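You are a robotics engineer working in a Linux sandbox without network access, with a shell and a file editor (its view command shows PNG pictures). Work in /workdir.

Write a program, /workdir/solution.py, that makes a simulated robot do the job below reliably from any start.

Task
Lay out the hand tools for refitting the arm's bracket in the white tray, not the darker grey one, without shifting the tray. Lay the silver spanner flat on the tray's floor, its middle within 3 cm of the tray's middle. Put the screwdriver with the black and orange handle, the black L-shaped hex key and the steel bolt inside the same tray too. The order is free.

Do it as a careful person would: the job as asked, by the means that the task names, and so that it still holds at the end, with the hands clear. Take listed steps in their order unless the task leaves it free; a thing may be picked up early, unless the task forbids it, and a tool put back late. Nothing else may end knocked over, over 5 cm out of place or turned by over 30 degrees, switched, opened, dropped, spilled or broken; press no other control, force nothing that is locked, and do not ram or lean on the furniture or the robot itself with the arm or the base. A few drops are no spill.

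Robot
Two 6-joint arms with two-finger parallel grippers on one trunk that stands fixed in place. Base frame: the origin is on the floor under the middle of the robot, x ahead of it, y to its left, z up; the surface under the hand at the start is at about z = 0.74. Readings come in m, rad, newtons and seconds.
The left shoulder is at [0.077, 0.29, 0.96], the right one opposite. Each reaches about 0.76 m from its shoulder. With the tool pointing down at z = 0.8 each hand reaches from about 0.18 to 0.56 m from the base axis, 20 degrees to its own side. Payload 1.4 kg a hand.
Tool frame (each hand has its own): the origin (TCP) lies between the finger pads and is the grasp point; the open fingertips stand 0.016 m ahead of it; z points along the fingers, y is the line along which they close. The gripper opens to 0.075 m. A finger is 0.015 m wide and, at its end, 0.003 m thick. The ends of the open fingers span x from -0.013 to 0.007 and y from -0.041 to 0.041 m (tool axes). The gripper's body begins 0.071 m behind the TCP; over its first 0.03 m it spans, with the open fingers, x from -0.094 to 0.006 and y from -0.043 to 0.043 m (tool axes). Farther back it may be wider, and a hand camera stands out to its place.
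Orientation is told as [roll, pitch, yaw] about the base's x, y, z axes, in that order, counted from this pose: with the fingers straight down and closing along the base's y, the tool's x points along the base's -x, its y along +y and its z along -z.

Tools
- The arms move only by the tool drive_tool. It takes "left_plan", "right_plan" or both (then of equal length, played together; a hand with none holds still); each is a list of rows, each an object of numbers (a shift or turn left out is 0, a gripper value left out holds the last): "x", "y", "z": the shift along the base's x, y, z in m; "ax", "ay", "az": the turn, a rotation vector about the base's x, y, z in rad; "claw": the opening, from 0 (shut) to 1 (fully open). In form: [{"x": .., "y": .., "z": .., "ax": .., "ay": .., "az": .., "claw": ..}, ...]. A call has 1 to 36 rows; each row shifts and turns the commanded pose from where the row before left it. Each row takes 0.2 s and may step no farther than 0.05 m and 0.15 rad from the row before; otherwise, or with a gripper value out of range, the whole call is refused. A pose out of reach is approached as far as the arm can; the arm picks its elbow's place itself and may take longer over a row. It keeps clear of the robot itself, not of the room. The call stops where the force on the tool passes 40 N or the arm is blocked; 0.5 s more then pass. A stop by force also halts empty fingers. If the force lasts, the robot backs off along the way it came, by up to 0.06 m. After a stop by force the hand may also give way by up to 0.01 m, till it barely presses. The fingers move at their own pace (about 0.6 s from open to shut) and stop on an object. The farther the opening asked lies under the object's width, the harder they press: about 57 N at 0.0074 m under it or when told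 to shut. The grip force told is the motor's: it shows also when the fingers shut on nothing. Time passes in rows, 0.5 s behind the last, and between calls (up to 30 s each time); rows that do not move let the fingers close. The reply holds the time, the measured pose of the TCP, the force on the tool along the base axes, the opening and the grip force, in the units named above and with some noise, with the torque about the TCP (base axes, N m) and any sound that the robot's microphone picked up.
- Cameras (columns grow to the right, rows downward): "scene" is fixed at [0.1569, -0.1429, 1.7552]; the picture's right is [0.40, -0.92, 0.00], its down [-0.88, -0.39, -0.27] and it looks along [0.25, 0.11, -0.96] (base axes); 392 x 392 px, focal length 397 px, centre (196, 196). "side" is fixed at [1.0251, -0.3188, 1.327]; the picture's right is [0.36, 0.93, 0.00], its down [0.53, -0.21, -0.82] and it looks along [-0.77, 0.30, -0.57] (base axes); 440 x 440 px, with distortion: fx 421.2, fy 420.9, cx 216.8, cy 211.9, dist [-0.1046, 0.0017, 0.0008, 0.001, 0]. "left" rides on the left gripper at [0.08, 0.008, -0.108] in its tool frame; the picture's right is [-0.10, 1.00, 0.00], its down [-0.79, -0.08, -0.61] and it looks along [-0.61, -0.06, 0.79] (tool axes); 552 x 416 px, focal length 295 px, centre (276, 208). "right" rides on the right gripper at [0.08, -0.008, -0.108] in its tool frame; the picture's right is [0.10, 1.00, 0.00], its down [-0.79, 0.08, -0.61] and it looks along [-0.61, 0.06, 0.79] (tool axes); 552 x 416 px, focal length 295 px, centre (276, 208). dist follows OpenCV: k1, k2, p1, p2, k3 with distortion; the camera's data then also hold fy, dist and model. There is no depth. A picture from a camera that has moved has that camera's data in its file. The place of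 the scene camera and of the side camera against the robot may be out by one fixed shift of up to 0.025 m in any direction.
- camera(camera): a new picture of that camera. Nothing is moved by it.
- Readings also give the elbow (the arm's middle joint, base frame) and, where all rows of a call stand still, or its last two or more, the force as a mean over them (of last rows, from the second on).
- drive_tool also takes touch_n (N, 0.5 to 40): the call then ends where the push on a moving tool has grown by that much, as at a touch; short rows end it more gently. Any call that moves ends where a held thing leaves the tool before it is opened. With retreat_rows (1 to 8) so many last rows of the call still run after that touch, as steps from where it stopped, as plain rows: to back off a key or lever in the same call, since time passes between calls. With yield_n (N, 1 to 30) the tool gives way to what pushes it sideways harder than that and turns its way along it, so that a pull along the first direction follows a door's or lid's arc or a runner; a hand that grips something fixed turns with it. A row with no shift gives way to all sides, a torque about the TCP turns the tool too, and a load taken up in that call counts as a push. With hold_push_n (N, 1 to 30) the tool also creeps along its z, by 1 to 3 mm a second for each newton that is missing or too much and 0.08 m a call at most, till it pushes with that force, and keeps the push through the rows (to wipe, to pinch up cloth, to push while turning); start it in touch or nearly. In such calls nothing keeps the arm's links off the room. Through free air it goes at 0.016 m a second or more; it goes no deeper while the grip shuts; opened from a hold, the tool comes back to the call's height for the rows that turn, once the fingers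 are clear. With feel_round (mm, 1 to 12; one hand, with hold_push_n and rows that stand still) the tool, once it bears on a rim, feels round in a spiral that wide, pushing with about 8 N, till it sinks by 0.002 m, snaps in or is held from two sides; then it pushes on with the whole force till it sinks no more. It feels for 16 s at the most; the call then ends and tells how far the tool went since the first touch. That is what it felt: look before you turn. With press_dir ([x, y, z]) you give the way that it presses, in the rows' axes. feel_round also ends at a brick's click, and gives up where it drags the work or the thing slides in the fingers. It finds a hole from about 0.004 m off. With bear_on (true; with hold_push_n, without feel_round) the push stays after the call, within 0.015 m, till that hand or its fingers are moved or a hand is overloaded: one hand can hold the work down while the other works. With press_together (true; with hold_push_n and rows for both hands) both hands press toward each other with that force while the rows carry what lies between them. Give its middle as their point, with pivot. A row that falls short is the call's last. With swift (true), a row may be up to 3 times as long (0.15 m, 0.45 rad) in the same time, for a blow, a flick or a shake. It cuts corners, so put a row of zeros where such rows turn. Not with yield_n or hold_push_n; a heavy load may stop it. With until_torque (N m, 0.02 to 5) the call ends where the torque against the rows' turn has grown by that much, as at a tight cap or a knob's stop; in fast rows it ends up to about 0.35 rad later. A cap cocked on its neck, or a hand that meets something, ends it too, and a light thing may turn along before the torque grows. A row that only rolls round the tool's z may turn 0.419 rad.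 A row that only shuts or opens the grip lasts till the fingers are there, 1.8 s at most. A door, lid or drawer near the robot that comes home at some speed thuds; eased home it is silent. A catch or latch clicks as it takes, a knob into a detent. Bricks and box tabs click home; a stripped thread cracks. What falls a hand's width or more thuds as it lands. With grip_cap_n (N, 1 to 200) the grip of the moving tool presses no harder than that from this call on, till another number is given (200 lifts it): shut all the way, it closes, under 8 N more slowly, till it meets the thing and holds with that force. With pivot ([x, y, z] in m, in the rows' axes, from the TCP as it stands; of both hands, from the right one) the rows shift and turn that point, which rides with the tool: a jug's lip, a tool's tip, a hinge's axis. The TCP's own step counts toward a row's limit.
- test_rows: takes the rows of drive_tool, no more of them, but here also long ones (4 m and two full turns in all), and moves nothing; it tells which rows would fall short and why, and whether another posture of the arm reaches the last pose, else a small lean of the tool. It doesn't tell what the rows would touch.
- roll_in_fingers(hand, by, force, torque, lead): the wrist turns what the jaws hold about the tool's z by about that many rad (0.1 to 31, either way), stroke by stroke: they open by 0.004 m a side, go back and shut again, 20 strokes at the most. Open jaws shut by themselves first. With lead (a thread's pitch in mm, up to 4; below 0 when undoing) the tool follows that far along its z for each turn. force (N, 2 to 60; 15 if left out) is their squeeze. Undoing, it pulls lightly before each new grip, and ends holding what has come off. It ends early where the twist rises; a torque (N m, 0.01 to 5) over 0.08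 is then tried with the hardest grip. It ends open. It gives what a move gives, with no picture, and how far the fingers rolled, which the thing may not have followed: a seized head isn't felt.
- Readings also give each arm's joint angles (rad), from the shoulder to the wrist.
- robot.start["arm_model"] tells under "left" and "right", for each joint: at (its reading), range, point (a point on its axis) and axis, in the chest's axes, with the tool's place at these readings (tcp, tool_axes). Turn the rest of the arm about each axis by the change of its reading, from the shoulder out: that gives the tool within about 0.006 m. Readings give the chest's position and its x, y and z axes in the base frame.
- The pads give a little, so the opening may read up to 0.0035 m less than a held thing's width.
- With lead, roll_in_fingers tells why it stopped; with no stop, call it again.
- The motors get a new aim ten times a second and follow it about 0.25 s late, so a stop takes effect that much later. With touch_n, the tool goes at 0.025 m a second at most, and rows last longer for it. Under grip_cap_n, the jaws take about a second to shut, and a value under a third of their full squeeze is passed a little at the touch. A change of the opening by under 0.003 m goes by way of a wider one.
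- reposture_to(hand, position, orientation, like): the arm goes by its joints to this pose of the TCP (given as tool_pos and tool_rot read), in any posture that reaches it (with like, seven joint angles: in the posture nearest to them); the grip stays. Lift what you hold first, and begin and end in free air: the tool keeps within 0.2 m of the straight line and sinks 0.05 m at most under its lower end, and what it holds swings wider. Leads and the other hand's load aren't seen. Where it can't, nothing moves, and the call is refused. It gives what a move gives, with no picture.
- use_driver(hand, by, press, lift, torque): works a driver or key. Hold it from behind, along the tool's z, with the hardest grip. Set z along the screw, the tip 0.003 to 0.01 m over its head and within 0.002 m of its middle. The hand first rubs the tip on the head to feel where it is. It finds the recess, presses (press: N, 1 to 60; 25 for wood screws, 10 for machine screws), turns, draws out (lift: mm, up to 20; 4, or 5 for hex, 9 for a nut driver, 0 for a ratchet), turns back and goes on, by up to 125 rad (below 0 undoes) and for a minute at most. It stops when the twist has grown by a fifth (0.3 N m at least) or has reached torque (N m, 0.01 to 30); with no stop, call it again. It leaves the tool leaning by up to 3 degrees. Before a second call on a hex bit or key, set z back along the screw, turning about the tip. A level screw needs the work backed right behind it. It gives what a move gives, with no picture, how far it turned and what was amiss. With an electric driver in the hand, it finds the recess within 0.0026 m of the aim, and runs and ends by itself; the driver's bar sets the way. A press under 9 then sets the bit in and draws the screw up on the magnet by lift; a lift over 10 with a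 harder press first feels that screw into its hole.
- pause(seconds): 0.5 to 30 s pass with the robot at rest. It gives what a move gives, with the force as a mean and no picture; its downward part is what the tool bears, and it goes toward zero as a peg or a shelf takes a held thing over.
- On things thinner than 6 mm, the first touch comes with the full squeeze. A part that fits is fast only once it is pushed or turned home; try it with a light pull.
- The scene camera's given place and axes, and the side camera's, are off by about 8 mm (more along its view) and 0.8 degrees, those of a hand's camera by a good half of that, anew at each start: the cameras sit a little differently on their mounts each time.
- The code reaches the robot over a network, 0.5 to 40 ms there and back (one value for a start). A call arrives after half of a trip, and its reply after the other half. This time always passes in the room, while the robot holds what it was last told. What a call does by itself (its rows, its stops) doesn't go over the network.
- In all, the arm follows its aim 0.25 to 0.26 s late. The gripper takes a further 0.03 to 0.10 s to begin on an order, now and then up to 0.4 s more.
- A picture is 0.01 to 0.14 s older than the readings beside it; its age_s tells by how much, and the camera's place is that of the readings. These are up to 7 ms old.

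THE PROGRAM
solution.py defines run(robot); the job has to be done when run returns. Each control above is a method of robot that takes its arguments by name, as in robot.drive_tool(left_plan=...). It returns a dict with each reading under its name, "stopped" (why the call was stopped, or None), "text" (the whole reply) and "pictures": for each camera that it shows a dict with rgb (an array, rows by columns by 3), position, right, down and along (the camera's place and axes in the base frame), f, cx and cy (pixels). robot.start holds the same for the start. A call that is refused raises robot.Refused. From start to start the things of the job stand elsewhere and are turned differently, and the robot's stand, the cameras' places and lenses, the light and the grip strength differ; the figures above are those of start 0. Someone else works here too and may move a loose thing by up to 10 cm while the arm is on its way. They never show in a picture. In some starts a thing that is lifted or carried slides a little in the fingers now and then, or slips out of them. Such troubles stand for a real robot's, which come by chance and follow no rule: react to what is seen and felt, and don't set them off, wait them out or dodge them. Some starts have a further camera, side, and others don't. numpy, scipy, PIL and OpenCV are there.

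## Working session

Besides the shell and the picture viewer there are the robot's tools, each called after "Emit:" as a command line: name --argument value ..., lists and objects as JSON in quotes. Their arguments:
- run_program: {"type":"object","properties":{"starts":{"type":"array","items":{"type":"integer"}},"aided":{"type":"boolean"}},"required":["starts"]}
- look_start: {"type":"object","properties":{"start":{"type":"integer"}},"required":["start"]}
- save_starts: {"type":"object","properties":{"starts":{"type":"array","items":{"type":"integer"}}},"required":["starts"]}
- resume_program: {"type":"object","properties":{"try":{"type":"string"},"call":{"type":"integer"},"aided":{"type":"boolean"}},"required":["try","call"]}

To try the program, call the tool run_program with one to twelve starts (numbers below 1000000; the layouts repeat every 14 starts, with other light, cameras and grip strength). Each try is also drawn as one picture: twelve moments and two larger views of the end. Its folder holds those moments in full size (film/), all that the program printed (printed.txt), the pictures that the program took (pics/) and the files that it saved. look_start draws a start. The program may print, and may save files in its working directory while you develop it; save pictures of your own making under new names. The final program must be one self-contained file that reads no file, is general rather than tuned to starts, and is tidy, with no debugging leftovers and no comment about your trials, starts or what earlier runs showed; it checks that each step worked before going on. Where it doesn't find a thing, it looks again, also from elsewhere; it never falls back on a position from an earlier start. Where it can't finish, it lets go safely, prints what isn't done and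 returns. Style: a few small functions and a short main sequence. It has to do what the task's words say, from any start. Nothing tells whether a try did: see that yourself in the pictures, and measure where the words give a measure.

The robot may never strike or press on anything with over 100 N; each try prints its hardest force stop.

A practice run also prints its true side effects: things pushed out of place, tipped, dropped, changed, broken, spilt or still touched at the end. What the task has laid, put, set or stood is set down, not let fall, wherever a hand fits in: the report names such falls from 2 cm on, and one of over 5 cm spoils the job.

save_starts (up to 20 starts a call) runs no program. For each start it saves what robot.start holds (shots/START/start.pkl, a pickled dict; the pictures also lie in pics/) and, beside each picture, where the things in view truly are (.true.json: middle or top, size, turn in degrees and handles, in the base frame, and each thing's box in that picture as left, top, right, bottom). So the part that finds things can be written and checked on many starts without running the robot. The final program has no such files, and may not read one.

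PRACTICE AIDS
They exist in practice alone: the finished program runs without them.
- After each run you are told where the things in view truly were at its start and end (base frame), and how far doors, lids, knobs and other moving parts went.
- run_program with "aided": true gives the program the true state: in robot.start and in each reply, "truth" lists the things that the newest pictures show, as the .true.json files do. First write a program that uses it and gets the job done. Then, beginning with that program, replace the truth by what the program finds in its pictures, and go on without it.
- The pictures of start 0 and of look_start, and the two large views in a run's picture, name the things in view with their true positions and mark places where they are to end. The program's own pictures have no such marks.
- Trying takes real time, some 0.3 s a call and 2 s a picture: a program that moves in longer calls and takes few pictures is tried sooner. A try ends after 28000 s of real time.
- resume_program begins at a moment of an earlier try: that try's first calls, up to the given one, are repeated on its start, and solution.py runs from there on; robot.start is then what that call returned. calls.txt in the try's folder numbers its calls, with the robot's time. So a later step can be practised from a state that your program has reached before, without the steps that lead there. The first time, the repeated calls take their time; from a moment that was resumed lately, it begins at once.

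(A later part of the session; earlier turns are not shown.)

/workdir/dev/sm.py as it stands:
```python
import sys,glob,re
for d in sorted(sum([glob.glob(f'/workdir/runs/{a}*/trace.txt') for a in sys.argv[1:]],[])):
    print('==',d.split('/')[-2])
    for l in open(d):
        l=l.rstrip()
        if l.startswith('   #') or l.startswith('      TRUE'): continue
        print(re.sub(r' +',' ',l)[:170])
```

Emit:
run_program --starts '[1,10,11,13,7]' --aided true

```text
start 1: the program ran to its end; ended at 243 s after 217 calls; force stops 0; side effects: none; picture: runs/013_start1/film.png
truly, at the start (base frame, m): spanner middle [0.359, -0.29, 0.744], turned 0.0 degrees; white tray top [0.49, -0.072, 0.743], turned 81.0 degrees; cross screwdriver middle [0.45, 0.157, 0.755], turned 13.0 degrees; white tray middle [0.49, -0.072, 0.757], turned 81.0 degrees; hex key middle [0.212, -0.123, 0.742], turned 73.0 degrees; bolt middle [0.242, 0.013, 0.749], turned 104.0 degrees; red wooden block middle [0.53, 0.27, 0.76], turned -110.0 degrees; small cup middle [0.539, -0.488, 0.78], turned -110.0 degrees; foam windscreen middle [0.72, -0.167, 0.777], turned -26.0 degrees; yellow wooden block middle [0.63, 0.24, 0.76], turned -76.0 degrees
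truly, at the end (base frame, m): spanner middle [0.491, -0.071, 0.748], turned 70.0 degrees; white tray top [0.49, -0.072, 0.743], turned 81.0 degrees; cross screwdriver middle [0.441, -0.046, 0.759], turned -99.0 degrees; white tray middle [0.49, -0.072, 0.757], turned 81.0 degrees; hex key middle [0.525, -0.137, 0.746], turned -90.0 degrees; bolt middle [0.548, -0.06, 0.753], turned 68.0 degrees; green wooden block middle [0.52, 0.45, 0.76], turned -59.0 degrees; red wooden block middle [0.53, 0.27, 0.76], turned -110.0 degrees; small cup middle [0.539, -0.488, 0.78], turned -110.0 degrees; blue wooden block middle [0.58, 0.35, 0.76], turned -93.0 degrees; yellow corn tub middle [0.53, 0.57, 0.768], turned -60.0 degrees; yellow wooden block middle [0.63, 0.24, 0.76], turned -76.0 degrees
['not done: []']

start 10: the program ran to its end; ended at 1285 s after 1050 calls; force stops 0; side effects: none; picture: runs/013_start10/film.png
truly, at the start (base frame, m): spanner middle [0.513, -0.327, 0.744], turned 0.0 degrees; white tray top [0.55, -0.03, 0.743], turned -90.0 degrees; cross screwdriver middle [0.453, 0.338, 0.755], turned 94.0 degrees; white tray middle [0.55, -0.03, 0.757], turned -90.0 degrees; hex key middle [0.279, -0.237, 0.742], turned 136.0 degrees; bolt middle [0.383, 0.008, 0.749], turned 151.0 degrees; red wooden block middle [0.58, 0.27, 0.76], turned -110.0 degrees; yellow pole clamp middle [0.209, -0.55, 0.618], slid to -0.0 (shut -0.547, open 0.514); clamp thumb screw middle [0.2, -0.58, 0.617], turned to 0.0 degrees (shut 0.0, open 180.0); small cup middle [0.589, -0.488, 0.78], turned -110.0 degrees; yellow wooden block middle [0.68, 0.24, 0.76], turned -76.0 degrees; blue wooden block middle [0.63, 0.35, 0.76], turned -93.0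 degrees
truly, at the end (base frame, m): spanner middle [0.544, -0.033, 0.748], turned 79.0 degrees; white tray top [0.55, -0.03, 0.743], turned -90.0 degrees; cross screwdriver middle [0.488, -0.027, 0.759], turned -99.0 degrees; white tray middle [0.55, -0.03, 0.757], turned -90.0 degrees; hex key middle [0.597, -0.1, 0.746], turned -90.0 degrees; bolt middle [0.5, -0.115, 0.753], turned 89.0 degrees; green wooden block middle [0.57, 0.45, 0.76], turned -59.0 degrees; red wooden block middle [0.58, 0.27, 0.76], turned -110.0 degrees; small cup middle [0.589, -0.488, 0.78], turned -110.0 degrees; blue wooden block middle [0.63, 0.35, 0.76], turned -93.0 degrees; yellow corn tub middle [0.58, 0.57, 0.768], turned -60.0 degrees
truly, parts that move: yellow pole clamp slides from -547 (shut) to 514 (open) mm: -0 at the start, -0 to -0 on the way, -0 at the end; clamp thumb screw turns from 0 (shut) to 180 (open) degrees: 0 at the start, 0 to 0 on the way, 0 at the end; microphone mute button slides from 0 (shut) to 2 (open) mm: -0 at the start, -0 to -0 on the way, -0 at the end
["not done: ['bolt']"]

start 11: the program ran to its end; ended at 245 s after 229 calls; force stops 0; side effects: none; picture: runs/013_start11/film.png
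truly, at the start (base frame, m): spanner middle [0.527, -0.275, 0.744], turned 0.0 degrees; white tray top [0.534, 0.036, 0.743], turned 0.0 degrees; cross screwdriver middle [0.309, 0.256, 0.755], turned -173.0 degrees; white tray middle [0.534, 0.036, 0.757], turned 0.0 degrees; hex key middle [0.317, -0.255, 0.742], turned -114.0 degrees; bolt middle [0.353, 0.017, 0.749], turned 84.0 degrees; red wooden block middle [0.53, 0.27, 0.76], turned -110.0 degrees; small cup middle [0.539, -0.488, 0.78], turned -110.0 degrees; yellow wooden block middle [0.63, 0.24, 0.76], turned -76.0 degrees; blue wooden block middle [0.58, 0.35, 0.76], turned -93.0 degrees; green wooden block middle [0.52, 0.45, 0.76], turned -59.0 degrees
truly, at the end (base frame, m): spanner middle [0.531, 0.035, 0.748], turned 0.0 degrees; white tray top [0.534, 0.036, 0.743], turned 0.0 degrees; cross screwdriver middle [0.506, 0.102, 0.759], turned 179.0 degrees; white tray middle [0.534, 0.036, 0.757], turned 0.0 degrees; hex key middle [0.465, -0.01, 0.746], turned -40.0 degrees; bolt middle [0.57, -0.019, 0.753], turned 148.0 degrees; green wooden block middle [0.52, 0.45, 0.76], turned -59.0 degrees; red wooden block middle [0.53, 0.27, 0.76], turned -110.0 degrees; small cup middle [0.539, -0.488, 0.78], turned -110.0 degrees; blue wooden block middle [0.58, 0.35, 0.76], turned -93.0 degrees; yellow corn tub middle [0.53, 0.57, 0.768], turned -60.0 degrees; yellow wooden block middle [0.63, 0.24, 0.76], turned -76.0 degrees
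truly, parts that move: microphone mute button slides from 0 (shut) to 2 (open) mm: -0 at the start, -0 to -0 on the way, -0 at the end
['not done: []']

start 13: the program ran to its end; ended at 336 s after 298 calls; force stops 0; side effects: none; picture: runs/013_start13/film.png
truly, at the start (base frame, m): spanner middle [0.403, -0.231, 0.744], turned 0.0 degrees; white tray top [0.491, -0.059, 0.743], turned 1.0 degrees; cross screwdriver middle [0.326, 0.172, 0.755], turned 125.0 degrees; white tray middle [0.491, -0.059, 0.757], turned 1.0 degrees; hex key middle [0.251, -0.203, 0.742], turned 115.0 degrees; bolt middle [0.253, -0.024, 0.749], turned -147.0 degrees; red wooden block middle [0.53, 0.27, 0.76], turned -110.0 degrees
truly, at the end (base frame, m): spanner middle [0.493, -0.059, 0.748], turned -10.0 degrees; white tray top [0.492, -0.059, 0.743], turned 1.0 degrees; cross screwdriver middle [0.473, 0.001, 0.759], turned 170.0 degrees; white tray middle [0.492, -0.059, 0.757], turned 1.0 degrees; hex key middle [0.432, -0.126, 0.746], turned 150.0 degrees; bolt middle [0.518, -0.111, 0.753], turned -51.0 degrees; green wooden block middle [0.52, 0.45, 0.76], turned -59.0 degrees; red wooden block middle [0.53, 0.27, 0.76], turned -110.0 degrees; small cup middle [0.539, -0.488, 0.78], turned -110.0 degrees; blue wooden block middle [0.58, 0.35, 0.76], turned -93.0 degrees; yellow corn tub middle [0.53, 0.57, 0.768], turned -60.0 degrees; yellow wooden block middle [0.63, 0.24, 0.76], turned -76.0 degrees
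truly, parts that move: yellow pole clamp slides from -547 (shut) to 514 (open) mm: -0 at the start, -0 to -0 on the way, -0 at the end; clamp thumb screw turns from 0 (shut) to 180 (open) degrees: 0 at the start, 0 to 0 on the way, 0 at the end
['not done: []']

start 7: the program ran to its end; ended at 259 s after 236 calls; force stops 0; side effects: none; picture: runs/013_start7/film.png
truly, at the start (base frame, m): spanner middle [0.562, -0.384, 0.744], turned 0.0 degrees; white tray top [0.545, -0.05, 0.743], turned 102.0 degrees; cross screwdriver middle [0.403, 0.259, 0.755], turned -56.0 degrees; white tray middle [0.545, -0.05, 0.757], turned 102.0 degrees; hex key middle [0.346, -0.109, 0.742], turned 72.0 degrees; bolt middle [0.285, 0.076, 0.749], turned -18.0 degrees; red wooden block middle [0.58, 0.27, 0.76], turned -110.0 degrees
truly, at the end (base frame, m): spanner middle [0.541, -0.053, 0.748], turned 92.0 degrees; white tray top [0.545, -0.051, 0.743], turned 102.0 degrees; cross screwdriver middle [0.499, -0.046, 0.759], turned -79.0 degrees; white tray middle [0.545, -0.051, 0.757], turned 102.0 degrees; hex key middle [0.582, -0.113, 0.746], turned 61.0 degrees; bolt middle [0.595, 0.039, 0.753], turned 92.0 degrees; green wooden block middle [0.57, 0.45, 0.76], turned -59.0 degrees; red wooden block middle [0.58, 0.27, 0.76], turned -110.0 degrees; small cup middle [0.589, -0.488, 0.78], turned -110.0 degrees; blue wooden block middle [0.63, 0.35, 0.76], turned -93.0 degrees; yellow corn tub middle [0.58, 0.57, 0.768], turned -60.0 degrees
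['not done: []']
```

```bash
cd /workdir; python3 dev/sm.py 013_start10 | head -170
```

```text
== 013_start10
tray 0.73372024 [ 0.549 -0.034 -1.5708 1. ]
fit spanner 0.39 [ 0.5046 -0.1784 0. 1. ]
fit spanner 0.83 [ 0.5122 -0.3293 -0.02 1. ]
fit screwdriver 0.25 [ 0.5786 0.2629 -2.9122 1. ]
fit screwdriver 0.28 [ 0.433 -0.1335 1.6708 1. ]
fit screwdriver 0.44 [0.4454 0.2799 1.6255 1. ]
fit screwdriver 0.83 [0.4558 0.2825 1.6755 1. ]
fit hex key 0.55 [0.2389 0.0008 1.5708 1. ]
fit hex key 0.41 [ 0.6136 0.2727 -2.1744 -1. ]
fit hex key 0.52 [ 0.237 0.2271 -1.5708 -1. ]
fit hex key 0.39 [ 0.7135 0.5609 -3.1416 -1. ]
fit hex key 0.34 [ 0.5419 -0.4773 1.4461 1. ]
fit hex key 0.66 [ 0.2843 -0.2215 2.3538 1. ]
fit hex key 0.45 [ 0.4671 0.1251 -3.1069 1. ]
fit hex key 0.49 [ 0.2372 0.3501 -1.5708 -1. ]
fit hex key 0.63 [ 0.2831 -0.2212 2.3538 1. ]
fit hex key 0.35 [ 0.5378 -0.4746 1.4014 1. ]
fit hex key 0.54 [0.238 0.2366 1.5708 1. ]
fit hex key 0.36 [ 0.6375 0.3817 -2.5233 1. ]
fit hex key 0.37 [ 0.6357 -0.5539 -0.5936 1. ]
fit hex key 0.69 [ 0.2843 -0.2215 2.3538 1. ]
fit hex key 0.44 [ 0.5395 0.1261 0.03 -1. ]
fit hex key 0.5 [ 0.2381 0.3471 -1.5708 -1. ]
fit hex key 0.27 [ 0.7116 0.241 -2.4086 -1. ]
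fit hex key 0.3 [ 0.6721 -0.5384 2.2538 1. ]
fit hex key 0.34 [ 0.6951 -0.5279 1.1572 1. ]
fit hex key 0.4 [ 0.5403 -0.4781 1.4561 1. ]
fit hex key 0.27 [ 0.6958 0.259 -2.7027 1. ]
fit hex key 0.39 [ 0.767 0.5699 -3.1016 -1. ]
fit hex key 0.36 [ 0.6614 0.3632 -0.1247 -1. ]
fit hex key 0.44 [ 0.4679 0.1278 -3.1416 1. ]
fit hex key 0.61 [ 0.2857 -0.2231 2.3486 1. ]
fit bolt 0.82 [0.3795 0.0069 2.7127 1. ]
scene 0.7681247 [ 0.557 -0.036 -1.5708 1. ]
plan spanner right cost 3.18 0 [ 0. 18. 0.] -12.0 [ 0.549 -0.034 1.3963 1. ]
fit spanner 0.98 [ 0.5122 -0.3268 0. 1. ]
fit spanner 0.84 [ 0.5112 -0.3268 0. 1. ]
down -0.001
plan spanner right cost 2.63 0.002 [ 0. 18. 0.] -12.0 [ 0.549 -0.034 1.3963 1. ]
landed 0.0047
fit spanner 0.95 [ 0.55 -0.0345 1.3563 1. ]
plan screwdriver left cost 1.43 0 [180. 0. 0.] -12.0 [ 0.499 0.016 -1.7453 1. ]
fit screwdriver 0.91 [0.4603 0.279 1.6455 1. ]
fit screwdriver 0.79 [0.4588 0.2775 1.6355 1. ]
down 0.0015
plan screwdriver left cost 1.05 -0.001 [180. 0. 0.] -12.0 [ 0.499 0.016 -1.7453 1. ]
landed 0.0079
fit screwdriver 0.85 [ 0.4945 0.0215 -1.7353 1. ]
plan hex key right cost 1.83 0 [0. 0. 0.] 12.0 [ 0.579 -0.104 -1.5708 1. ]
fit hex key 0.76 [ 0.2868 -0.222 2.3738 1. ]
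fit hex key 0.89 [ 0.2873 -0.2215 2.3638 1. ]
down -0.0029
plan hex key right cost 1.44 -0.002 [0. 0. 0.] 12.0 [ 0.579 -0.104 -1.5708 1. ]
landed 0.0
fit hex key 1.01 [ 0.581 -0.1075 -1.5708 1. ]
plan bolt right cost 2.0 0 [180. 0. 0.] 0.0 [ 0.499 -0.114 1.5708 1. ]
fit bolt 0.75 [0.3745 0.0109 2.6527 1. ]
fit bolt 0.95 [0.3835 0.0059 2.6627 1. ]
down 0.001
plan bolt right cost 1.49 -0.001 [180. 0. 0.] 0.0 [ 0.499 -0.114 1.5708 1. ]
landed 0.0009
fit bolt 0.89 [ 0.499 -0.1095 1.5708 1. ]
tray 0.57019013 [ 0.549 -0.033 -1.5708 1. ]
fit spanner 0.5 [ 0.544 -0.0355 1.3763 1. ]
fit spanner 0.54 [ 0.5435 -0.0345 1.4363 1. ]
fit spanner 0.31 [ 0.627 0.1094 -3.1616 1. ]
fit spanner 0.57 [ 0.5455 -0.037 1.4263 1. ]
fit spanner 0.96 [ 0.546 -0.032 1.3763 1. ]
fit screwdriver 0.23 [0.5683 0.266 1.1866 1. ]
fit screwdriver 0.66 [ 0.4985 0.0255 -1.7653 1. ]
fit screwdriver 0.41 [ 0.49 0.0165 -1.7153 1. ]
fit screwdriver 0.81 [ 0.4945 0.0185 -1.7253 1. ]
fit hex key 0.82 [ 0.583 -0.108 -1.5908 1. ]
fit bolt 0.63 [ 0.496 -0.1115 1.5208 1. ]
fit bolt 0.62 [ 0.498 -0.1075 1.5308 1. ]
fit bolt 0.61 [0.6098 0.5549 0.3542 1. ]
fit bolt 0.68 [ 0.499 -0.1175 1.7108 1. ]
fit bolt 0.51 [ 0.492 -0.1005 1.7408 1. ]
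fit bolt 0.43 [ 0.2257 -0.502 1.5655 1. ]
fit bolt 0.51 [0.5879 0.5521 0.2147 1. ]
fit bolt 0.54 [0.2316 0.585 1.5208 1. ]
fit bolt 0.54 [ 0.6821 0.2891 -2.3438 1. ]
fit bolt 0.34 [ 0.5786 -0.1249 -1.5908 1. ]
fit bolt 0.36 [ 0.6635 -0.474 0.0047 1. ]
fit bolt 0.4 [ 0.492 -0.1141 -1.0072 1. ]
fit bolt 0.59 [ 0.5433 -0.1013 1.4214 1. ]
fit bolt 0.41 [0.7426 0.5811 0.5683 1. ]
fit bolt 0.43 [ 0.6249 0.5869 -0.4189 1. ]
fit bolt 0.53 [0.5623 0.5947 1.0619 1. ]
fit bolt 0.72 [ 0.8332 0.4756 -2.2338 1. ]
bolt: no hand can bring it to the tray
fit bolt 0.55 [ 0.4964 -0.1107 1.4608 1. ]
fit bolt 0.62 [ 0.4962 -0.1238 -1.5661 1. ]
fit bolt 0.6 [0.6118 0.5564 0.3442 1. ]
fit bolt 0.61 [ 0.4992 -0.1184 1.6955 1. ]
fit bolt 0.44 [ 0.5779 -0.0795 1.5661 1. ]
fit bolt 0.45 [ 0.2286 -0.5616 -1.5661 1. ]
fit bolt 0.5 [0.5874 0.5502 0.1694 1. ]
fit bolt 0.52 [0.2311 0.586 1.5308 1. ]
fit bolt 0.59 [ 0.6805 0.2915 -2.4133 1. ]
fit bolt 0.35 [ 0.5786 -0.1228 -1.6508 1. ]
fit bolt 0.35 [ 0.6645 -0.473 -0.02 1. ]
fit bolt 0.43 [ 0.494 -0.1117 -1.1119 1. ]
fit bolt 0.53 [ 0.6967 -0.2267 0.0153 1. ]
fit bolt 0.44 [0.7329 0.5787 0.5389 1. ]
fit bolt 0.44 [ 0.6239 0.5865 -0.4589 1. ]
fit bolt 0.52 [0.5624 0.5948 1.0472 1. ]
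fit bolt 0.81 [ 0.8332 0.4756 -2.2338 1. ]
bolt: no hand can bring it to the tray
fit bolt 0.52 [ 0.495 -0.1253 -1.6355 1. ]
fit bolt 0.6 [ 0.4967 -0.1243 -1.5261 1. ]
fit bolt 0.6 [0.6098 0.5555 0.3494 1. ]
fit bolt 0.62 [ 0.4988 -0.1175 1.6855 1. ]
fit bolt 0.44 [ 0.5779 -0.0796 1.5661 1. ]
fit bolt 0.45 [ 0.2286 -0.5616 -1.5661 1. ]
fit bolt 0.49 [0.5899 0.5501 0.2194 1. ]
fit bolt 0.54 [0.2321 0.5841 1.5108 1. ]
fit bolt 0.58 [ 0.677 0.288 -2.3733 1. ]
fit bolt 0.42 [ 0.6733 -0.5401 -0.6783 1. ]
fit bolt 0.35 [ 0.6678 -0.4735 0.0647 1. ]
fit bolt 0.42 [ 0.4926 -0.1136 -1.1219 1. ]
fit bolt 0.51 [ 0.6956 -0.2286 -0.03 1. ]
fit bolt 0.44 [0.7256 0.5766 0.5683 1. ]
fit bolt 0.43 [ 0.6249 0.587 -0.4236 1. ]
fit bolt 0.52 [0.5624 0.5947 1.0625 1. ]
fit bolt 0.82 [ 0.8332 0.4756 -2.2338 1. ]
bolt: no hand can bring it to the tray
fit bolt 0.57 [ 0.4969 -0.1106 1.4514 1. ]
fit bolt 0.64 [ 0.4962 -0.1247 -1.5461 1. ]
fit bolt 0.58 [0.6109 0.5554 0.3442 1. ]
fit bolt 0.55 [ 0.4987 -0.1175 1.6855 1. ]
fit bolt 0.46 [ 0.4926 -0.0987 1.7255 1. ]
fit bolt 0.44 [ 0.2336 -0.6115 -1.4161 1. ]
fit bolt 0.5 [0.5884 0.5497 0.1747 1. ]
fit bolt 0.53 [0.2316 0.5856 1.5208 1. ]
fit bolt 0.55 [ 0.6821 0.2916 -2.3886 1. ]
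fit bolt 0.35 [ 0.578 -0.1228 -1.6708 1. ]
fit bolt 0.34 [ 0.6636 -0.474 0.0047 1. ]
fit bolt 0.44 [ 0.4975 -0.1029 1.6108 1. ]
fit bolt 0.51 [ 0.6965 -0.2277 -0.03 1. ]
fit bolt 0.42 [0.7332 0.5797 0.5389 1. ]
fit bolt 0.42 [0.6078 0.5567 0.2047 1. ]
fit bolt 0.52 [0.5629 0.5948 1.0719 1. ]
fit bolt 0.81 [ 0.8332 0.4756 -2.2338 1. ]
bolt: no hand can bring it to the tray
fit bolt 0.54 [ 0.4969 -0.1116 1.5108 1. ]
fit bolt 0.61 [ 0.4968 -0.1092 1.5355 1. ]
fit bolt 0.6 [0.6118 0.5563 0.3442 1. ]
fit bolt 0.59 [ 0.4988 -0.1175 1.6855 1. ]
fit bolt 0.45 [ 0.4936 -0.1017 1.7602 1. ]
fit bolt 0.45 [ 0.2267 -0.503 1.5655 1. ]
fit bolt 0.5 [0.5884 0.5502 0.1794 1. ]
fit bolt 0.54 [0.232 0.584 1.5308 1. ]
fit bolt 0.57 [ 0.6785 0.2885 -2.3886 1. ]
fit bolt 0.37 [ 0.6758 -0.5405 -0.6583 1. ]
fit bolt 0.34 [ 0.6668 -0.4735 0.0647 1. ]
fit bolt 0.43 [ 0.4926 -0.1091 -1.1719 1. ]
fit bolt 0.51 [ 0.6975 -0.2276 0. 1. ]
fit bolt 0.43 [0.7349 0.5771 0.5436 1. ]
fit bolt 0.45 [0.606 0.5557 0.2542 1. ]
fit bolt 0.54 [0.562 0.5943 1.0972 1. ]
fit bolt 0.82 [ 0.8332 0.4756 -2.2338 1. ]
bolt: no hand can bring it to the tray
fit bolt 0.59 [ 0.4969 -0.1116 1.5161 1. ]
fit bolt 0.61 [ 0.4958 -0.1246 -1.5208 1. ]
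fit bolt 0.61 [0.6098 0.5554 0.3442 1. ]
fit bolt 0.58 [ 0.4987 -0.1174 1.7055 1. ]
fit bolt 0.48 [ 0.4985 -0.1201 -1.3214 1. ]
fit bolt 0.43 [ 0.2257 -0.5137 1.5755 1. ]
```

```bash
cd /workdir && python3 dev/sm.py 013_start13 013_start7 013_start11 | cut -c1-120
```

```text
== 013_start11
tray 0.66450316 [0.532 0.033 0.0067 1. ]
fit spanner 0.41 [0.1848 0.0177 1.5708 1. ]
fit spanner 0.55 [ 0.5221 -0.277 -3.1516 1. ]
fit spanner 0.74 [ 0.5315 -0.2807 -0.0053 1. ]
fit spanner 0.38 [ 0.5149 0.15 -3.1316 1. ]
fit spanner 0.87 [ 0.5266 -0.2779 0.01 1. ]
fit screwdriver 0.15 [ 0.1796 0.0595 -1.4861 1. ]
fit screwdriver 0.22 [ 0.4825 -0.2694 0.1847 1. ]
fit screwdriver 0.75 [ 0.3552 0.2531 -3.0369 1. ]
fit hex key 0.92 [ 0.2991 -0.2545 -1.9944 1. ]
fit bolt 0.79 [0.3512 0.0237 1.5661 1. ]
scene 0.8714019 [ 0.555 0.018 -0. 1. ]
plan spanner right cost 3.39 0 [ 0. 25. 0.] 12.0 [0.532 0.033 0. 1. ]
fit spanner 0.93 [ 0.5256 -0.2749 0. 1. ]
fit spanner 0.74 [ 0.5216 -0.2749 0.01 1. ]
down -0.0027
plan spanner right cost 2.59 -0.003 [ 0. 25. 0.] 12.0 [0.532 0.033 0. 1. ]
landed 0.0029
fit spanner 0.84 [0.5295 0.0345 0.01 1. ]
plan screwdriver left cost 1.59 0 [180. 25. 0.] 0.0 [ 0.5716 0.0933 -3.1416 1. ]
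fit screwdriver 0.86 [ 0.3632 0.2601 -3.0269 1. ]
fit screwdriver 0.58 [ 0.3752 0.2621 -3.0269 1. ]
down 0.0034
plan screwdriver left cost 1.28 -0.005 [180. 25. 0.] 0.0 [ 0.5716 0.0933 -3.1416 1. ]
landed 0.0077
fit screwdriver 0.6 [ 0.5786 0.0933 -3.1516 1. ]
plan hex key right cost 0.85 0 [180. 0. 0.] 0.0 [ 0.4624 -0.0275 -0.6981 1. ]
fit hex key 1.04 [ 0.2996 -0.256 -1.9944 1. ]
fit hex key 1.13 [ 0.2986 -0.256 -1.9944 1. ]
down -0.0016
plan hex key right cost 0.61 0.0 [180. 0. 0.] 0.0 [ 0.4624 -0.0275 -0.6981 1. ]
landed -0.0001
fit hex key 1.05 [ 0.4634 -0.0295 -0.6981 1. ]
plan bolt left cost 2.41 0 [180. 32. 0.] 0.0 [ 0.5523 -0.0169 2.2689 1. ]
fit bolt 0.97 [0.3482 0.0077 1.4961 1. ]
fit bolt 1.04 [0.3502 0.0107 1.4761 1. ]
down 0.0049
plan bolt left cost 1.12 -0.007 [180. 32. 0.] 0.0 [ 0.5523 -0.0169 2.618 1. ]
landed 0.009
fit bolt 0.91 [ 0.5638 -0.0269 2.598 1. ]
tray 0.5933997 [0.533 0.033 0.0133 1. ]
fit spanner 0.59 [ 0.1819 -0.0157 1.5808 1. ]
fit spanner 0.62 [0.5285 0.0345 0. 1. ]
fit spanner 0.5 [0.1832 0.104 1.5708 1. ]
fit spanner 0.51 [0.5265 0.041 0.15 1. ]
fit spanner 0.5 [0.5345 0.0305 0.08 1. ]
fit spanner 0.76 [0.5265 0.03 0. 1. ]
fit screwdriver 0.35 [ 0.5606 0.1033 -3.1216 1. ]
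fit screwdriver 0.69 [ 0.5576 0.0933 -3.1916 1. ]
fit screwdriver 0.63 [ 0.5656 0.0953 -3.1716 1. ]
fit screwdriver 0.8 [ 0.5621 0.0988 -3.1616 1. ]
fit hex key 0.42 [ 0.1869 -0.0981 1.5808 1. ]
fit hex key 0.85 [ 0.4629 -0.027 -0.7181 1. ]
fit bolt 0.56 [ 0.5668 -0.0274 2.948 1. ]
fit bolt 0.5 [ 0.6833 0.2347 -2.2838 1. ]
fit bolt 0.54 [0.5537 0.5524 0.2942 1. ]
fit bolt 0.53 [ 0.7222 0.5529 -2.8422 1. ]
fit bolt 0.87 [ 0.5653 -0.0174 2.628 1. ]
not done: []
cal {'right': (array([ 5.2004, 0.9845, -1.6183]), array([-1.4313, -2.7786, -0.3453])), 'left': (array([-1.2413, -6.829 ,
== 013_start13
tray 0.7115186 [ 0.492 -0.061 0.0133 1. ]
fit spanner 0.87 [ 0.4021 -0.2316 0. 1. ]
fit screwdriver 0.5 [0.3484 0.1212 2.0944 1. ]
fit screwdriver 0.25 [ 0.4632 -0.2305 -0.0847 1. ]
fit screwdriver 0.83 [0.3561 0.1293 2.1891 1. ]
fit hex key 0.86 [ 0.2619 -0.1919 1.9997 1. ]
fit bolt 0.92 [ 0.2516 -0.028 -2.548 1. ]
scene 0.7042095 [ 0.491 -0.051 0.0067 1. ]
plan spanner right cost 2.49 0 [ 0. 18. 0.] 0.0 [ 0.492 -0.061 -0.1745 1. ]
fit spanner 0.97 [ 0.4016 -0.2306 0. 1. ]
fit spanner 0.78 [ 0.4001 -0.2306 0.02 1. ]
down -0.0018
plan spanner right cost 2.0 0.001 [ 0. 18. 0.] 0.0 [ 0.492 -0.061 -0.1745 1. ]
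landed 0.001
fit spanner 0.78 [ 0.483 -0.057 -0.1445 1. ]
plan screwdriver left cost 1.81 0 [180. 32. 0.] 0.0 [ 0.5313 -0.0105 2.9671 1. ]
fit screwdriver 0.82 [0.3581 0.1253 2.1591 1. ]
fit screwdriver 0.54 [0.3591 0.1263 2.2091 1. ]
screwdriver: it is not where it was expected
fit screwdriver 0.49 [0.3494 0.1231 2.0991 1. ]
fit screwdriver 0.33 [ 0.4378 -0.0589 -0.2094 1. ]
fit screwdriver 0.83 [0.3561 0.1295 2.1891 1. ]
plan screwdriver left cost 1.81 0 [180. 32. 0.] 0.0 [ 0.5313 -0.0105 2.9671 1. ]
fit screwdriver 0.8 [0.3591 0.127 2.1691 1. ]
fit screwdriver 0.56 [0.3596 0.1275 2.2091 1. ]
down -0.0013
plan screwdriver left cost 1.01 0.002 [180. 32. 0.] 0.0 [ 0.5313 -0.0105 2.9671 1. ]
landed 0.0023
fit screwdriver 0.67 [ 0.5428 -0.013 2.9571 1. ]
plan hex key right cost 0.49 0 [180. 0. 0.] 0.0 [ 0.4327 -0.1118 2.618 1. ]
fit hex key 1.0 [ 0.2614 -0.1909 1.9997 1. ]
fit hex key 1.11 [ 0.2614 -0.1914 1.9997 1. ]
down -0.0012
plan hex key right cost 0.27 0.001 [180. 0. 0.] 0.0 [ 0.4327 -0.1118 2.618 1. ]
landed 0.0008
fit hex key 1.04 [ 0.4342 -0.1103 2.608 1. ]
plan bolt left cost 2.42 0 [ 0. 32. 0.] 0.0 [ 0.4825 -0.1011 -0.5236 1. ]
fit bolt 0.87 [ 0.2481 -0.026 -2.528 1. ]
fit bolt 0.36 [0.3025 0.0164 0.2494 1. ]
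bolt: it is not where it was expected
fit bolt 0.9 [ 0.2938 0.0135 -2.5333 1. ]
plan bolt right cost 1.29 0 [180. 0. 0.] 0.0 [ 0.5228 -0.1206 -0.8727 1. ]
fit bolt 0.94 [ 0.2928 0.014 -2.5533 1. ]
fit bolt 0.93 [ 0.2883 0.0085 -2.5433 1. ]
down 0.0016
plan bolt right cost 0.72 -0.001 [180. 0. 0.] 0.0 [ 0.5228 -0.1206 -0.8727 1. ]
landed -0.0003
fit bolt 1.01 [ 0.5218 -0.1171 -0.8927 1. ]
tray 0.680193 [ 0.492 -0.061 0.0133 1. ]
fit spanner 0.77 [ 0.49 -0.0615 -0.1545 1. ]
fit screwdriver 0.32 [ 0.5208 -0.012 2.9771 1. ]
fit screwdriver 0.58 [ 0.5328 -0.018 2.9371 1. ]
fit screwdriver 0.35 [ 0.4203 0.2694 -0.1294 1. ]
fit screwdriver 0.67 [ 0.5233 -0.0025 2.9571 1. ]
fit screwdriver 0.38 [ 0.5223 -0.019 3.0971 1. ]
fit screwdriver 0.74 [ 0.5198 -0.0165 2.9571 1. ]
fit screwdriver 0.3 [0.5283 0. 2.8571 1. ]
fit screwdriver 0.58 [0.5283 0. 2.9871 1. ]
fit screwdriver 0.38 [ 0.5303 -0.007 2.9971 1. ]
fit screwdriver 0.23 [ 0.8313 -0.4385 1.5808 1. ]
fit screwdriver 0.25 [ 0.8303 -0.4578 1.5808 1. ]
fit screwdriver 0.28 [ 0.5471 -0.3005 0.1247 1. ]
fit screwdriver 0.41 [ 0.5338 -0.0105 2.8871 1. ]
fit screwdriver 0.26 [ 0.8317 0.1366 -1.5808 1. ]
fit screwdriver 0.25 [ 0.8078 0.2437 -1.1619 1. ]
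fit screwdriver 0.26 [ 0.5288 0.2667 -0.9625 1. ]
fit screwdriver 0.9 [ 0.5208 -0.0115 2.9671 1. ]
fit hex key 0.96 [ 0.4357 -0.1103 2.608 1. ]
fit bolt 0.89 [ 0.5178 -0.1171 -0.9127 1. ]
not done: []
cal {'right': (array([ 6.8472, 2.7065, -5.6395]), array([-0.2996, -2.0454, -0.1553])), 'left': (array([2.0759, 3.9711, 2
== 013_start7
tray 0.73954624 [ 0.547 -0.057 -1.3614 1. ]
fit spanner 0.35 [0.4208 0.243 2.1044 1. ]
fit spanner 0.8 [ 0.5609 -0.3878 -0.03 1. ]
fit screwdriver 0.23 [ 0.726 -0.1676 -2.8374 1. ]
fit screwdriver 0.25 [ 0.4529 -0.1756 1.865 1. ]
fit screwdriver 0.69 [ 0.3676 0.2839 -0.9625 1. ]
fit screwdriver 0.73 [ 0.3714 0.2924 -0.9972 1. ]
fit screwdriver 0.28 [ 0.5127 -0.3852 -0.1247 1. ]
fit screwdriver 0.17 [ 0.8057 -0.2199 -1.6008 1. ]
fit screwdriver 0.75 [ 0.3767 0.3025 -0.9925 1. ]
fit hex key 0.87 [ 0.3656 -0.1124 1.2566 1. ]
fit bolt 0.93 [ 0.2939 0.0688 -0.3589 1. ]
scene 0.7764373 [ 0.559 -0.054 -1.368 1. ]
plan spanner right cost 3.11 0 [ 0. 18. 0.] -12.0 [ 0.547 -0.057 1.5708 1. ]
fit spanner 0.95 [ 0.5589 -0.3813 0. 1. ]
fit spanner 0.82 [ 0.5579 -0.3808 0. 1. ]
down -0.0023
plan spanner right cost 2.44 -0.002 [ 0. 18. 0.] -12.0 [ 0.547 -0.057 1.5708 1. ]
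landed 0.0015
fit spanner 0.95 [ 0.547 -0.057 1.5708 1. ]
plan screwdriver left cost 1.34 0 [ 0. 18. 0.] 0.0 [ 0.4856 -0.0087 -1.3963 1. ]
fit screwdriver 0.87 [ 0.3727 0.2985 -0.9725 1. ]
fit screwdriver 1.06 [ 0.3772 0.301 -1.0025 1. ]
down 0.0034
plan screwdriver left cost 0.94 0.002 [ 0. 18. 0.] 0.0 [ 0.4856 -0.0087 -1.3963 1. ]
landed 0.0091
fit screwdriver 1.0 [ 0.4931 -0.0242 -1.3963 1. ]
plan hex key right cost 1.76 0 [ 0. 25. 0.] -12.0 [ 0.6007 -0.1172 1.0472 1. ]
fit hex key 1.02 [ 0.3666 -0.1124 1.2566 1. ]
fit hex key 1.05 [ 0.3646 -0.1169 1.2366 1. ]
down -0.0031
plan hex key right cost 1.12 0.0 [ 0. 25. 0.] -12.0 [ 0.6007 -0.1172 1.0472 1. ]
landed 0.0046
fit hex key 1.01 [ 0.6022 -0.1177 1.0472 1. ]
plan bolt left cost 3.49 0 [ 0. -12. 0.] -12.0 [0.587 0.0435 1.5708 1. ]
fit bolt 0.82 [ 0.2879 0.0558 -0.3189 1. ]
fit bolt 0.96 [ 0.2849 0.0593 -0.2689 1. ]
down 0.0009
plan bolt left cost 2.6 0.001 [ 0. -12. 0.] -12.0 [0.587 0.0435 1.5708 1. ]
landed 0.0117
fit bolt 0.8 [0.5985 0.046 1.6208 1. ]
tray 0.6580569 [ 0.549 -0.057 -1.3547 1. ]
fit spanner 0.57 [ 0.5465 -0.0585 1.5908 1. ]
fit spanner 0.64 [ 0.546 -0.057 1.5908 1. ]
fit spanner 0.31 [ 0.4524 0.0719 -2.8722 1. ]
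fit spanner 0.63 [ 0.543 -0.0725 1.7108 1. ]
fit spanner 0.91 [ 0.544 -0.051 1.5908 1. ]
fit screwdriver 0.45 [ 0.4941 -0.0042 -1.4263 1. ]
fit screwdriver 0.64 [ 0.4921 -0.0027 -1.4063 1. ]
fit screwdriver 0.37 [0.4236 0.2873 0.06 1. ]
fit screwdriver 0.92 [ 0.4916 -0.0057 -1.3863 1. ]
fit hex key 1.03 [ 0.6062 -0.1197 1.0372 1. ]
fit bolt 0.51 [0.1611 0.0703 1.5308 1. ]
fit bolt 0.46 [ 0.7173 0.2178 -2.3838 1. ]
fit bolt 0.57 [ 0.5264 -0.2635 0.1694 1. ]
fit bolt 0.53 [ 0.5509 -0.1198 1.5961 1. ]
fit bolt 0.76 [0.592 0.0365 1.5608 1. ]
not done: []
cal {'right': (array([-3.0967, 2.3111, 1.7841]), array([ 0.8433, -3.0608, -2.8675])), 'left': (array([ 2.7541, -8.4283, 
```

```bash
cd /workdir && cat dev/lg.py dev/cue.py dev/gr.py; grep -n -B1 "fit screwdriver" runs/013_start13/trace.txt | grep -A1 picture | head -40;  grep -n -B1 "fit screwdriver" runs/013_start11/trace.txt | grep -A1 picture | head
```

```text
import sys,time,pickle; sys.path.insert(0,'/workdir'); sys.path.insert(0,'/workdir/dev')
from util import load,tile
from core import *
np.set_printoptions(precision=3,suppress=True,linewidth=200)
BY={t.name:t for t in TOOLS}
def loadrun(name):
    import glob
    return pickle.load(open(glob.glob(f'/workdir/runs/{name}*/log.pkl')[0],'rb'))
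def mkarm(run,e):
    class Rb: start={e['cam']+'_opening':e['arm']['opening'],e['cam']+'_tool_pos':e['arm']['position']}
    a=Arm(Rb,e['cam']); a.mount_error,a.wrist_error=run['cal'][e['cam']]; return a
def mkview(run,e,area=WORK_AREA):
    if e['cam']=='scene': return TopView(e['pic'],area)
    return mkarm(run,e).view(e['pic'],area)
OFF={'spanner':(0,0),'screwdriver':(-0.047,0),'bolt':(0.003,0),'hex key':(0.007,-0.0153),'tray':(0,0)}
def truepose(t,name):
    m=-1 if name=='hex key' and t['tilt']>90 else 1
    p=np.array([*t['centre'][:2],np.radians(t['yaw']),m]); p[:2]=place_points(p,np.array([OFF[name]]))[0]; return p
def refit_tool(v,t,e):
    a,p=climb(lambda q:v.score(FINE[t],q),e,(0.005,0.003,0.002,0.001,0.0005),0.05); return a+0.1,p
if __name__=='__main__':
    run=loadrun(sys.argv[1]); nc=int(sys.argv[2]); ims=[]
    for i in map(int,sys.argv[3:]):
        im=run['log'][i]['pic']['rgb'][...,::-1].copy(); cv2.putText(im,str(i),(5,20),0,.7,(0,0,255),2); ims.append(im)
    cv2.imwrite('/workdir/dev/m1.png',tile(ims,nc))
from lg import *
def show(run,i,name,half=(0.13,0.06),scale=2):
    e=run['log'][i]; tool=BY[name]; tp=truepose(e['truth'][name],name)
    v=mkview(run,e,(tp[:2]-.28,tp[:2]+.28))
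    sc,p=climb(lambda q:v.score(FINE[tool],q),tp,(0.006,0.004,0.002,0.001,0.0005),0.05)
    U,V=np.meshgrid(np.arange(-half[0],half[0]+.04,PIXEL/scale),np.arange(-half[1],half[1],PIXEL/scale))
    P=(v.parallax(place_points(p,np.c_[U.ravel(),V.ravel()]),tool.height)-v.corner)/PIXEL
    P=np.float32(P[:,::-1].reshape(*U.shape,2))
    g=lambda m: cv2.remap(m,P,None,cv2.INTER_LINEAR)
    rgb=g(v.rgb)[...,::-1].copy()
    c=lambda n: np.uint8(127.5*(1+g(np.float32(v.cues[n]))))
    cm=np.dstack([c('steel'),c('black'),c('orange')]); bare=np.dstack([c('bare')]*3)
    for cue,pts,h,w in FINE[tool]:
        for q in pts[::3]: cv2.circle(bare,(int((q[0]+half[0])/PIXEL*scale),int((q[1]+half[1])/PIXEL*scale)),1,(0,0,255) if cue=='bare' else (0,200,0),-1)
    cv2.putText(rgb,f'{i} {sc:.2f} '+' '.join('%.2f'%v.score([(c_,a,b,1)],p) for c_,a,b,w in FINE[tool]),(3,15),0,.5,(255,0,0),1)
    return [rgb,cm,bare]
if __name__=='__main__':
    run=loadrun(sys.argv[1]); ims=[]
    for a in sys.argv[2:]:
        i,n=a.split(':'); ims+=show(run,int(i),{'s':'spanner','d':'screwdriver','k':'hex key','b':'bolt'}[n],(0.1,0.045))
    cv2.imwrite('/workdir/dev/m1.png',tile(ims,3))
from lg import *
R=pickle.load(open('ev.pkl','rb')); runs={}
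for a in sys.argv[1:]:
    n,k=a.split(':'); n={'s':'spanner','d':'screwdriver','k':'hex key','b':'bolt'}[n]; t=BY[n]
    print(n,[(c[:3],len(p),round(w,2)) for c,p,h,w in FINE[t]])
    q=sorted([r for r in R if r['tool']==n and r['vis']>(.4 if r['close'] else .9)],key=lambda r:r['true']); used=[]
    for r in q:
        if (r['run'],r['close']) in used: continue
        used.append((r['run'],r['close']))
        run=runs.setdefault(r['run'],loadrun(r['run'])); T={}
        for e in run['log'][:r['i']+1]: T.update(e['truth'])
        P={m:truepose(T[m],m) for m in OFF}
        v=mkview(run,run['log'][r['i']],(P[n][:2]-.28,P[n][:2]+.28)).without(P['tray'],{BY[m]:P[m] for m in BY if m!=n})
        sc,p=refit_tool(v,t,P[n])
        print(r['run'],r['i'],'C' if r['close'] else 'F','%.2f %.2f'%(v.score(FINE[t],p),sc),' '.join('%5.2f/%.1f'%(x.mean(),(x!=0).mean()) for x in [v.cue_at(c,p,pts,h) for c,pts,h,w in FINE[t]]),((p-P[n])[:2]*1000).round())
        if len(used)>=int(k): break
102-   #79 picture 12 left
103:fit screwdriver 0.82 [0.3581 0.1253 2.1591 1.    ]
--
105-   #82 picture 13 left
106:fit screwdriver 0.54 [0.3591 0.1263 2.2091 1.    ]
--
112-   #88 picture 14 right
113:fit screwdriver 0.49 [0.3494 0.1231 2.0991 1.    ]
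--
115-   #91 picture 15 right
116:fit screwdriver 0.33 [ 0.4378 -0.0589 -0.2094  1.    ]
--
119-   #95 picture 16 left
120:fit screwdriver 0.83 [0.3561 0.1295 2.1891 1.    ]
--
123-   #98 picture 17 left
124:fit screwdriver 0.8 [0.3591 0.127  2.1691 1.    ]
--
126-   #101 picture 18 left
127:fit screwdriver 0.56 [0.3596 0.1275 2.2091 1.    ]
--
183-   #140 picture 19 left
184:fit screwdriver 0.67 [ 0.5428 -0.013   2.9571  1.    ]
--
344-   #262 picture 33 right
345:fit screwdriver 0.38 [ 0.5223 -0.019   3.0971  1.    ]
--
347-   #265 picture 34 right
348:fit screwdriver 0.74 [ 0.5198 -0.0165  2.9571  1.    ]
--
350-   #268 picture 35 left
351:fit screwdriver 0.3 [0.5283 0.     2.8571 1.    ]
--
353-   #271 picture 36 left
354:fit screwdriver 0.58 [0.5283 0.     2.9871 1.    ]
--
356-   #274 picture 37 right
357:fit screwdriver 0.38 [ 0.5303 -0.007   2.9971  1.    ]
--
359-   #277 picture 38 right
106-   #77 picture 12 left
107:fit screwdriver 0.86 [ 0.3632  0.2601 -3.0269  1.    ]
--
109-   #80 picture 13 left
110:fit screwdriver 0.58 [ 0.3752  0.2621 -3.0269  1.    ]
--
160-   #115 picture 14 left
161:fit screwdriver 0.6 [ 0.5786  0.0933 -3.1516  1.    ]
```

```bash
cd /workdir/dev && python3 lg.py 013_start13 3 12 13 19 && cp m1.png m2.png && python3 cue.py 013_start13 12:d 13:d 19:d 34:d
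```

```text
(no output)
```

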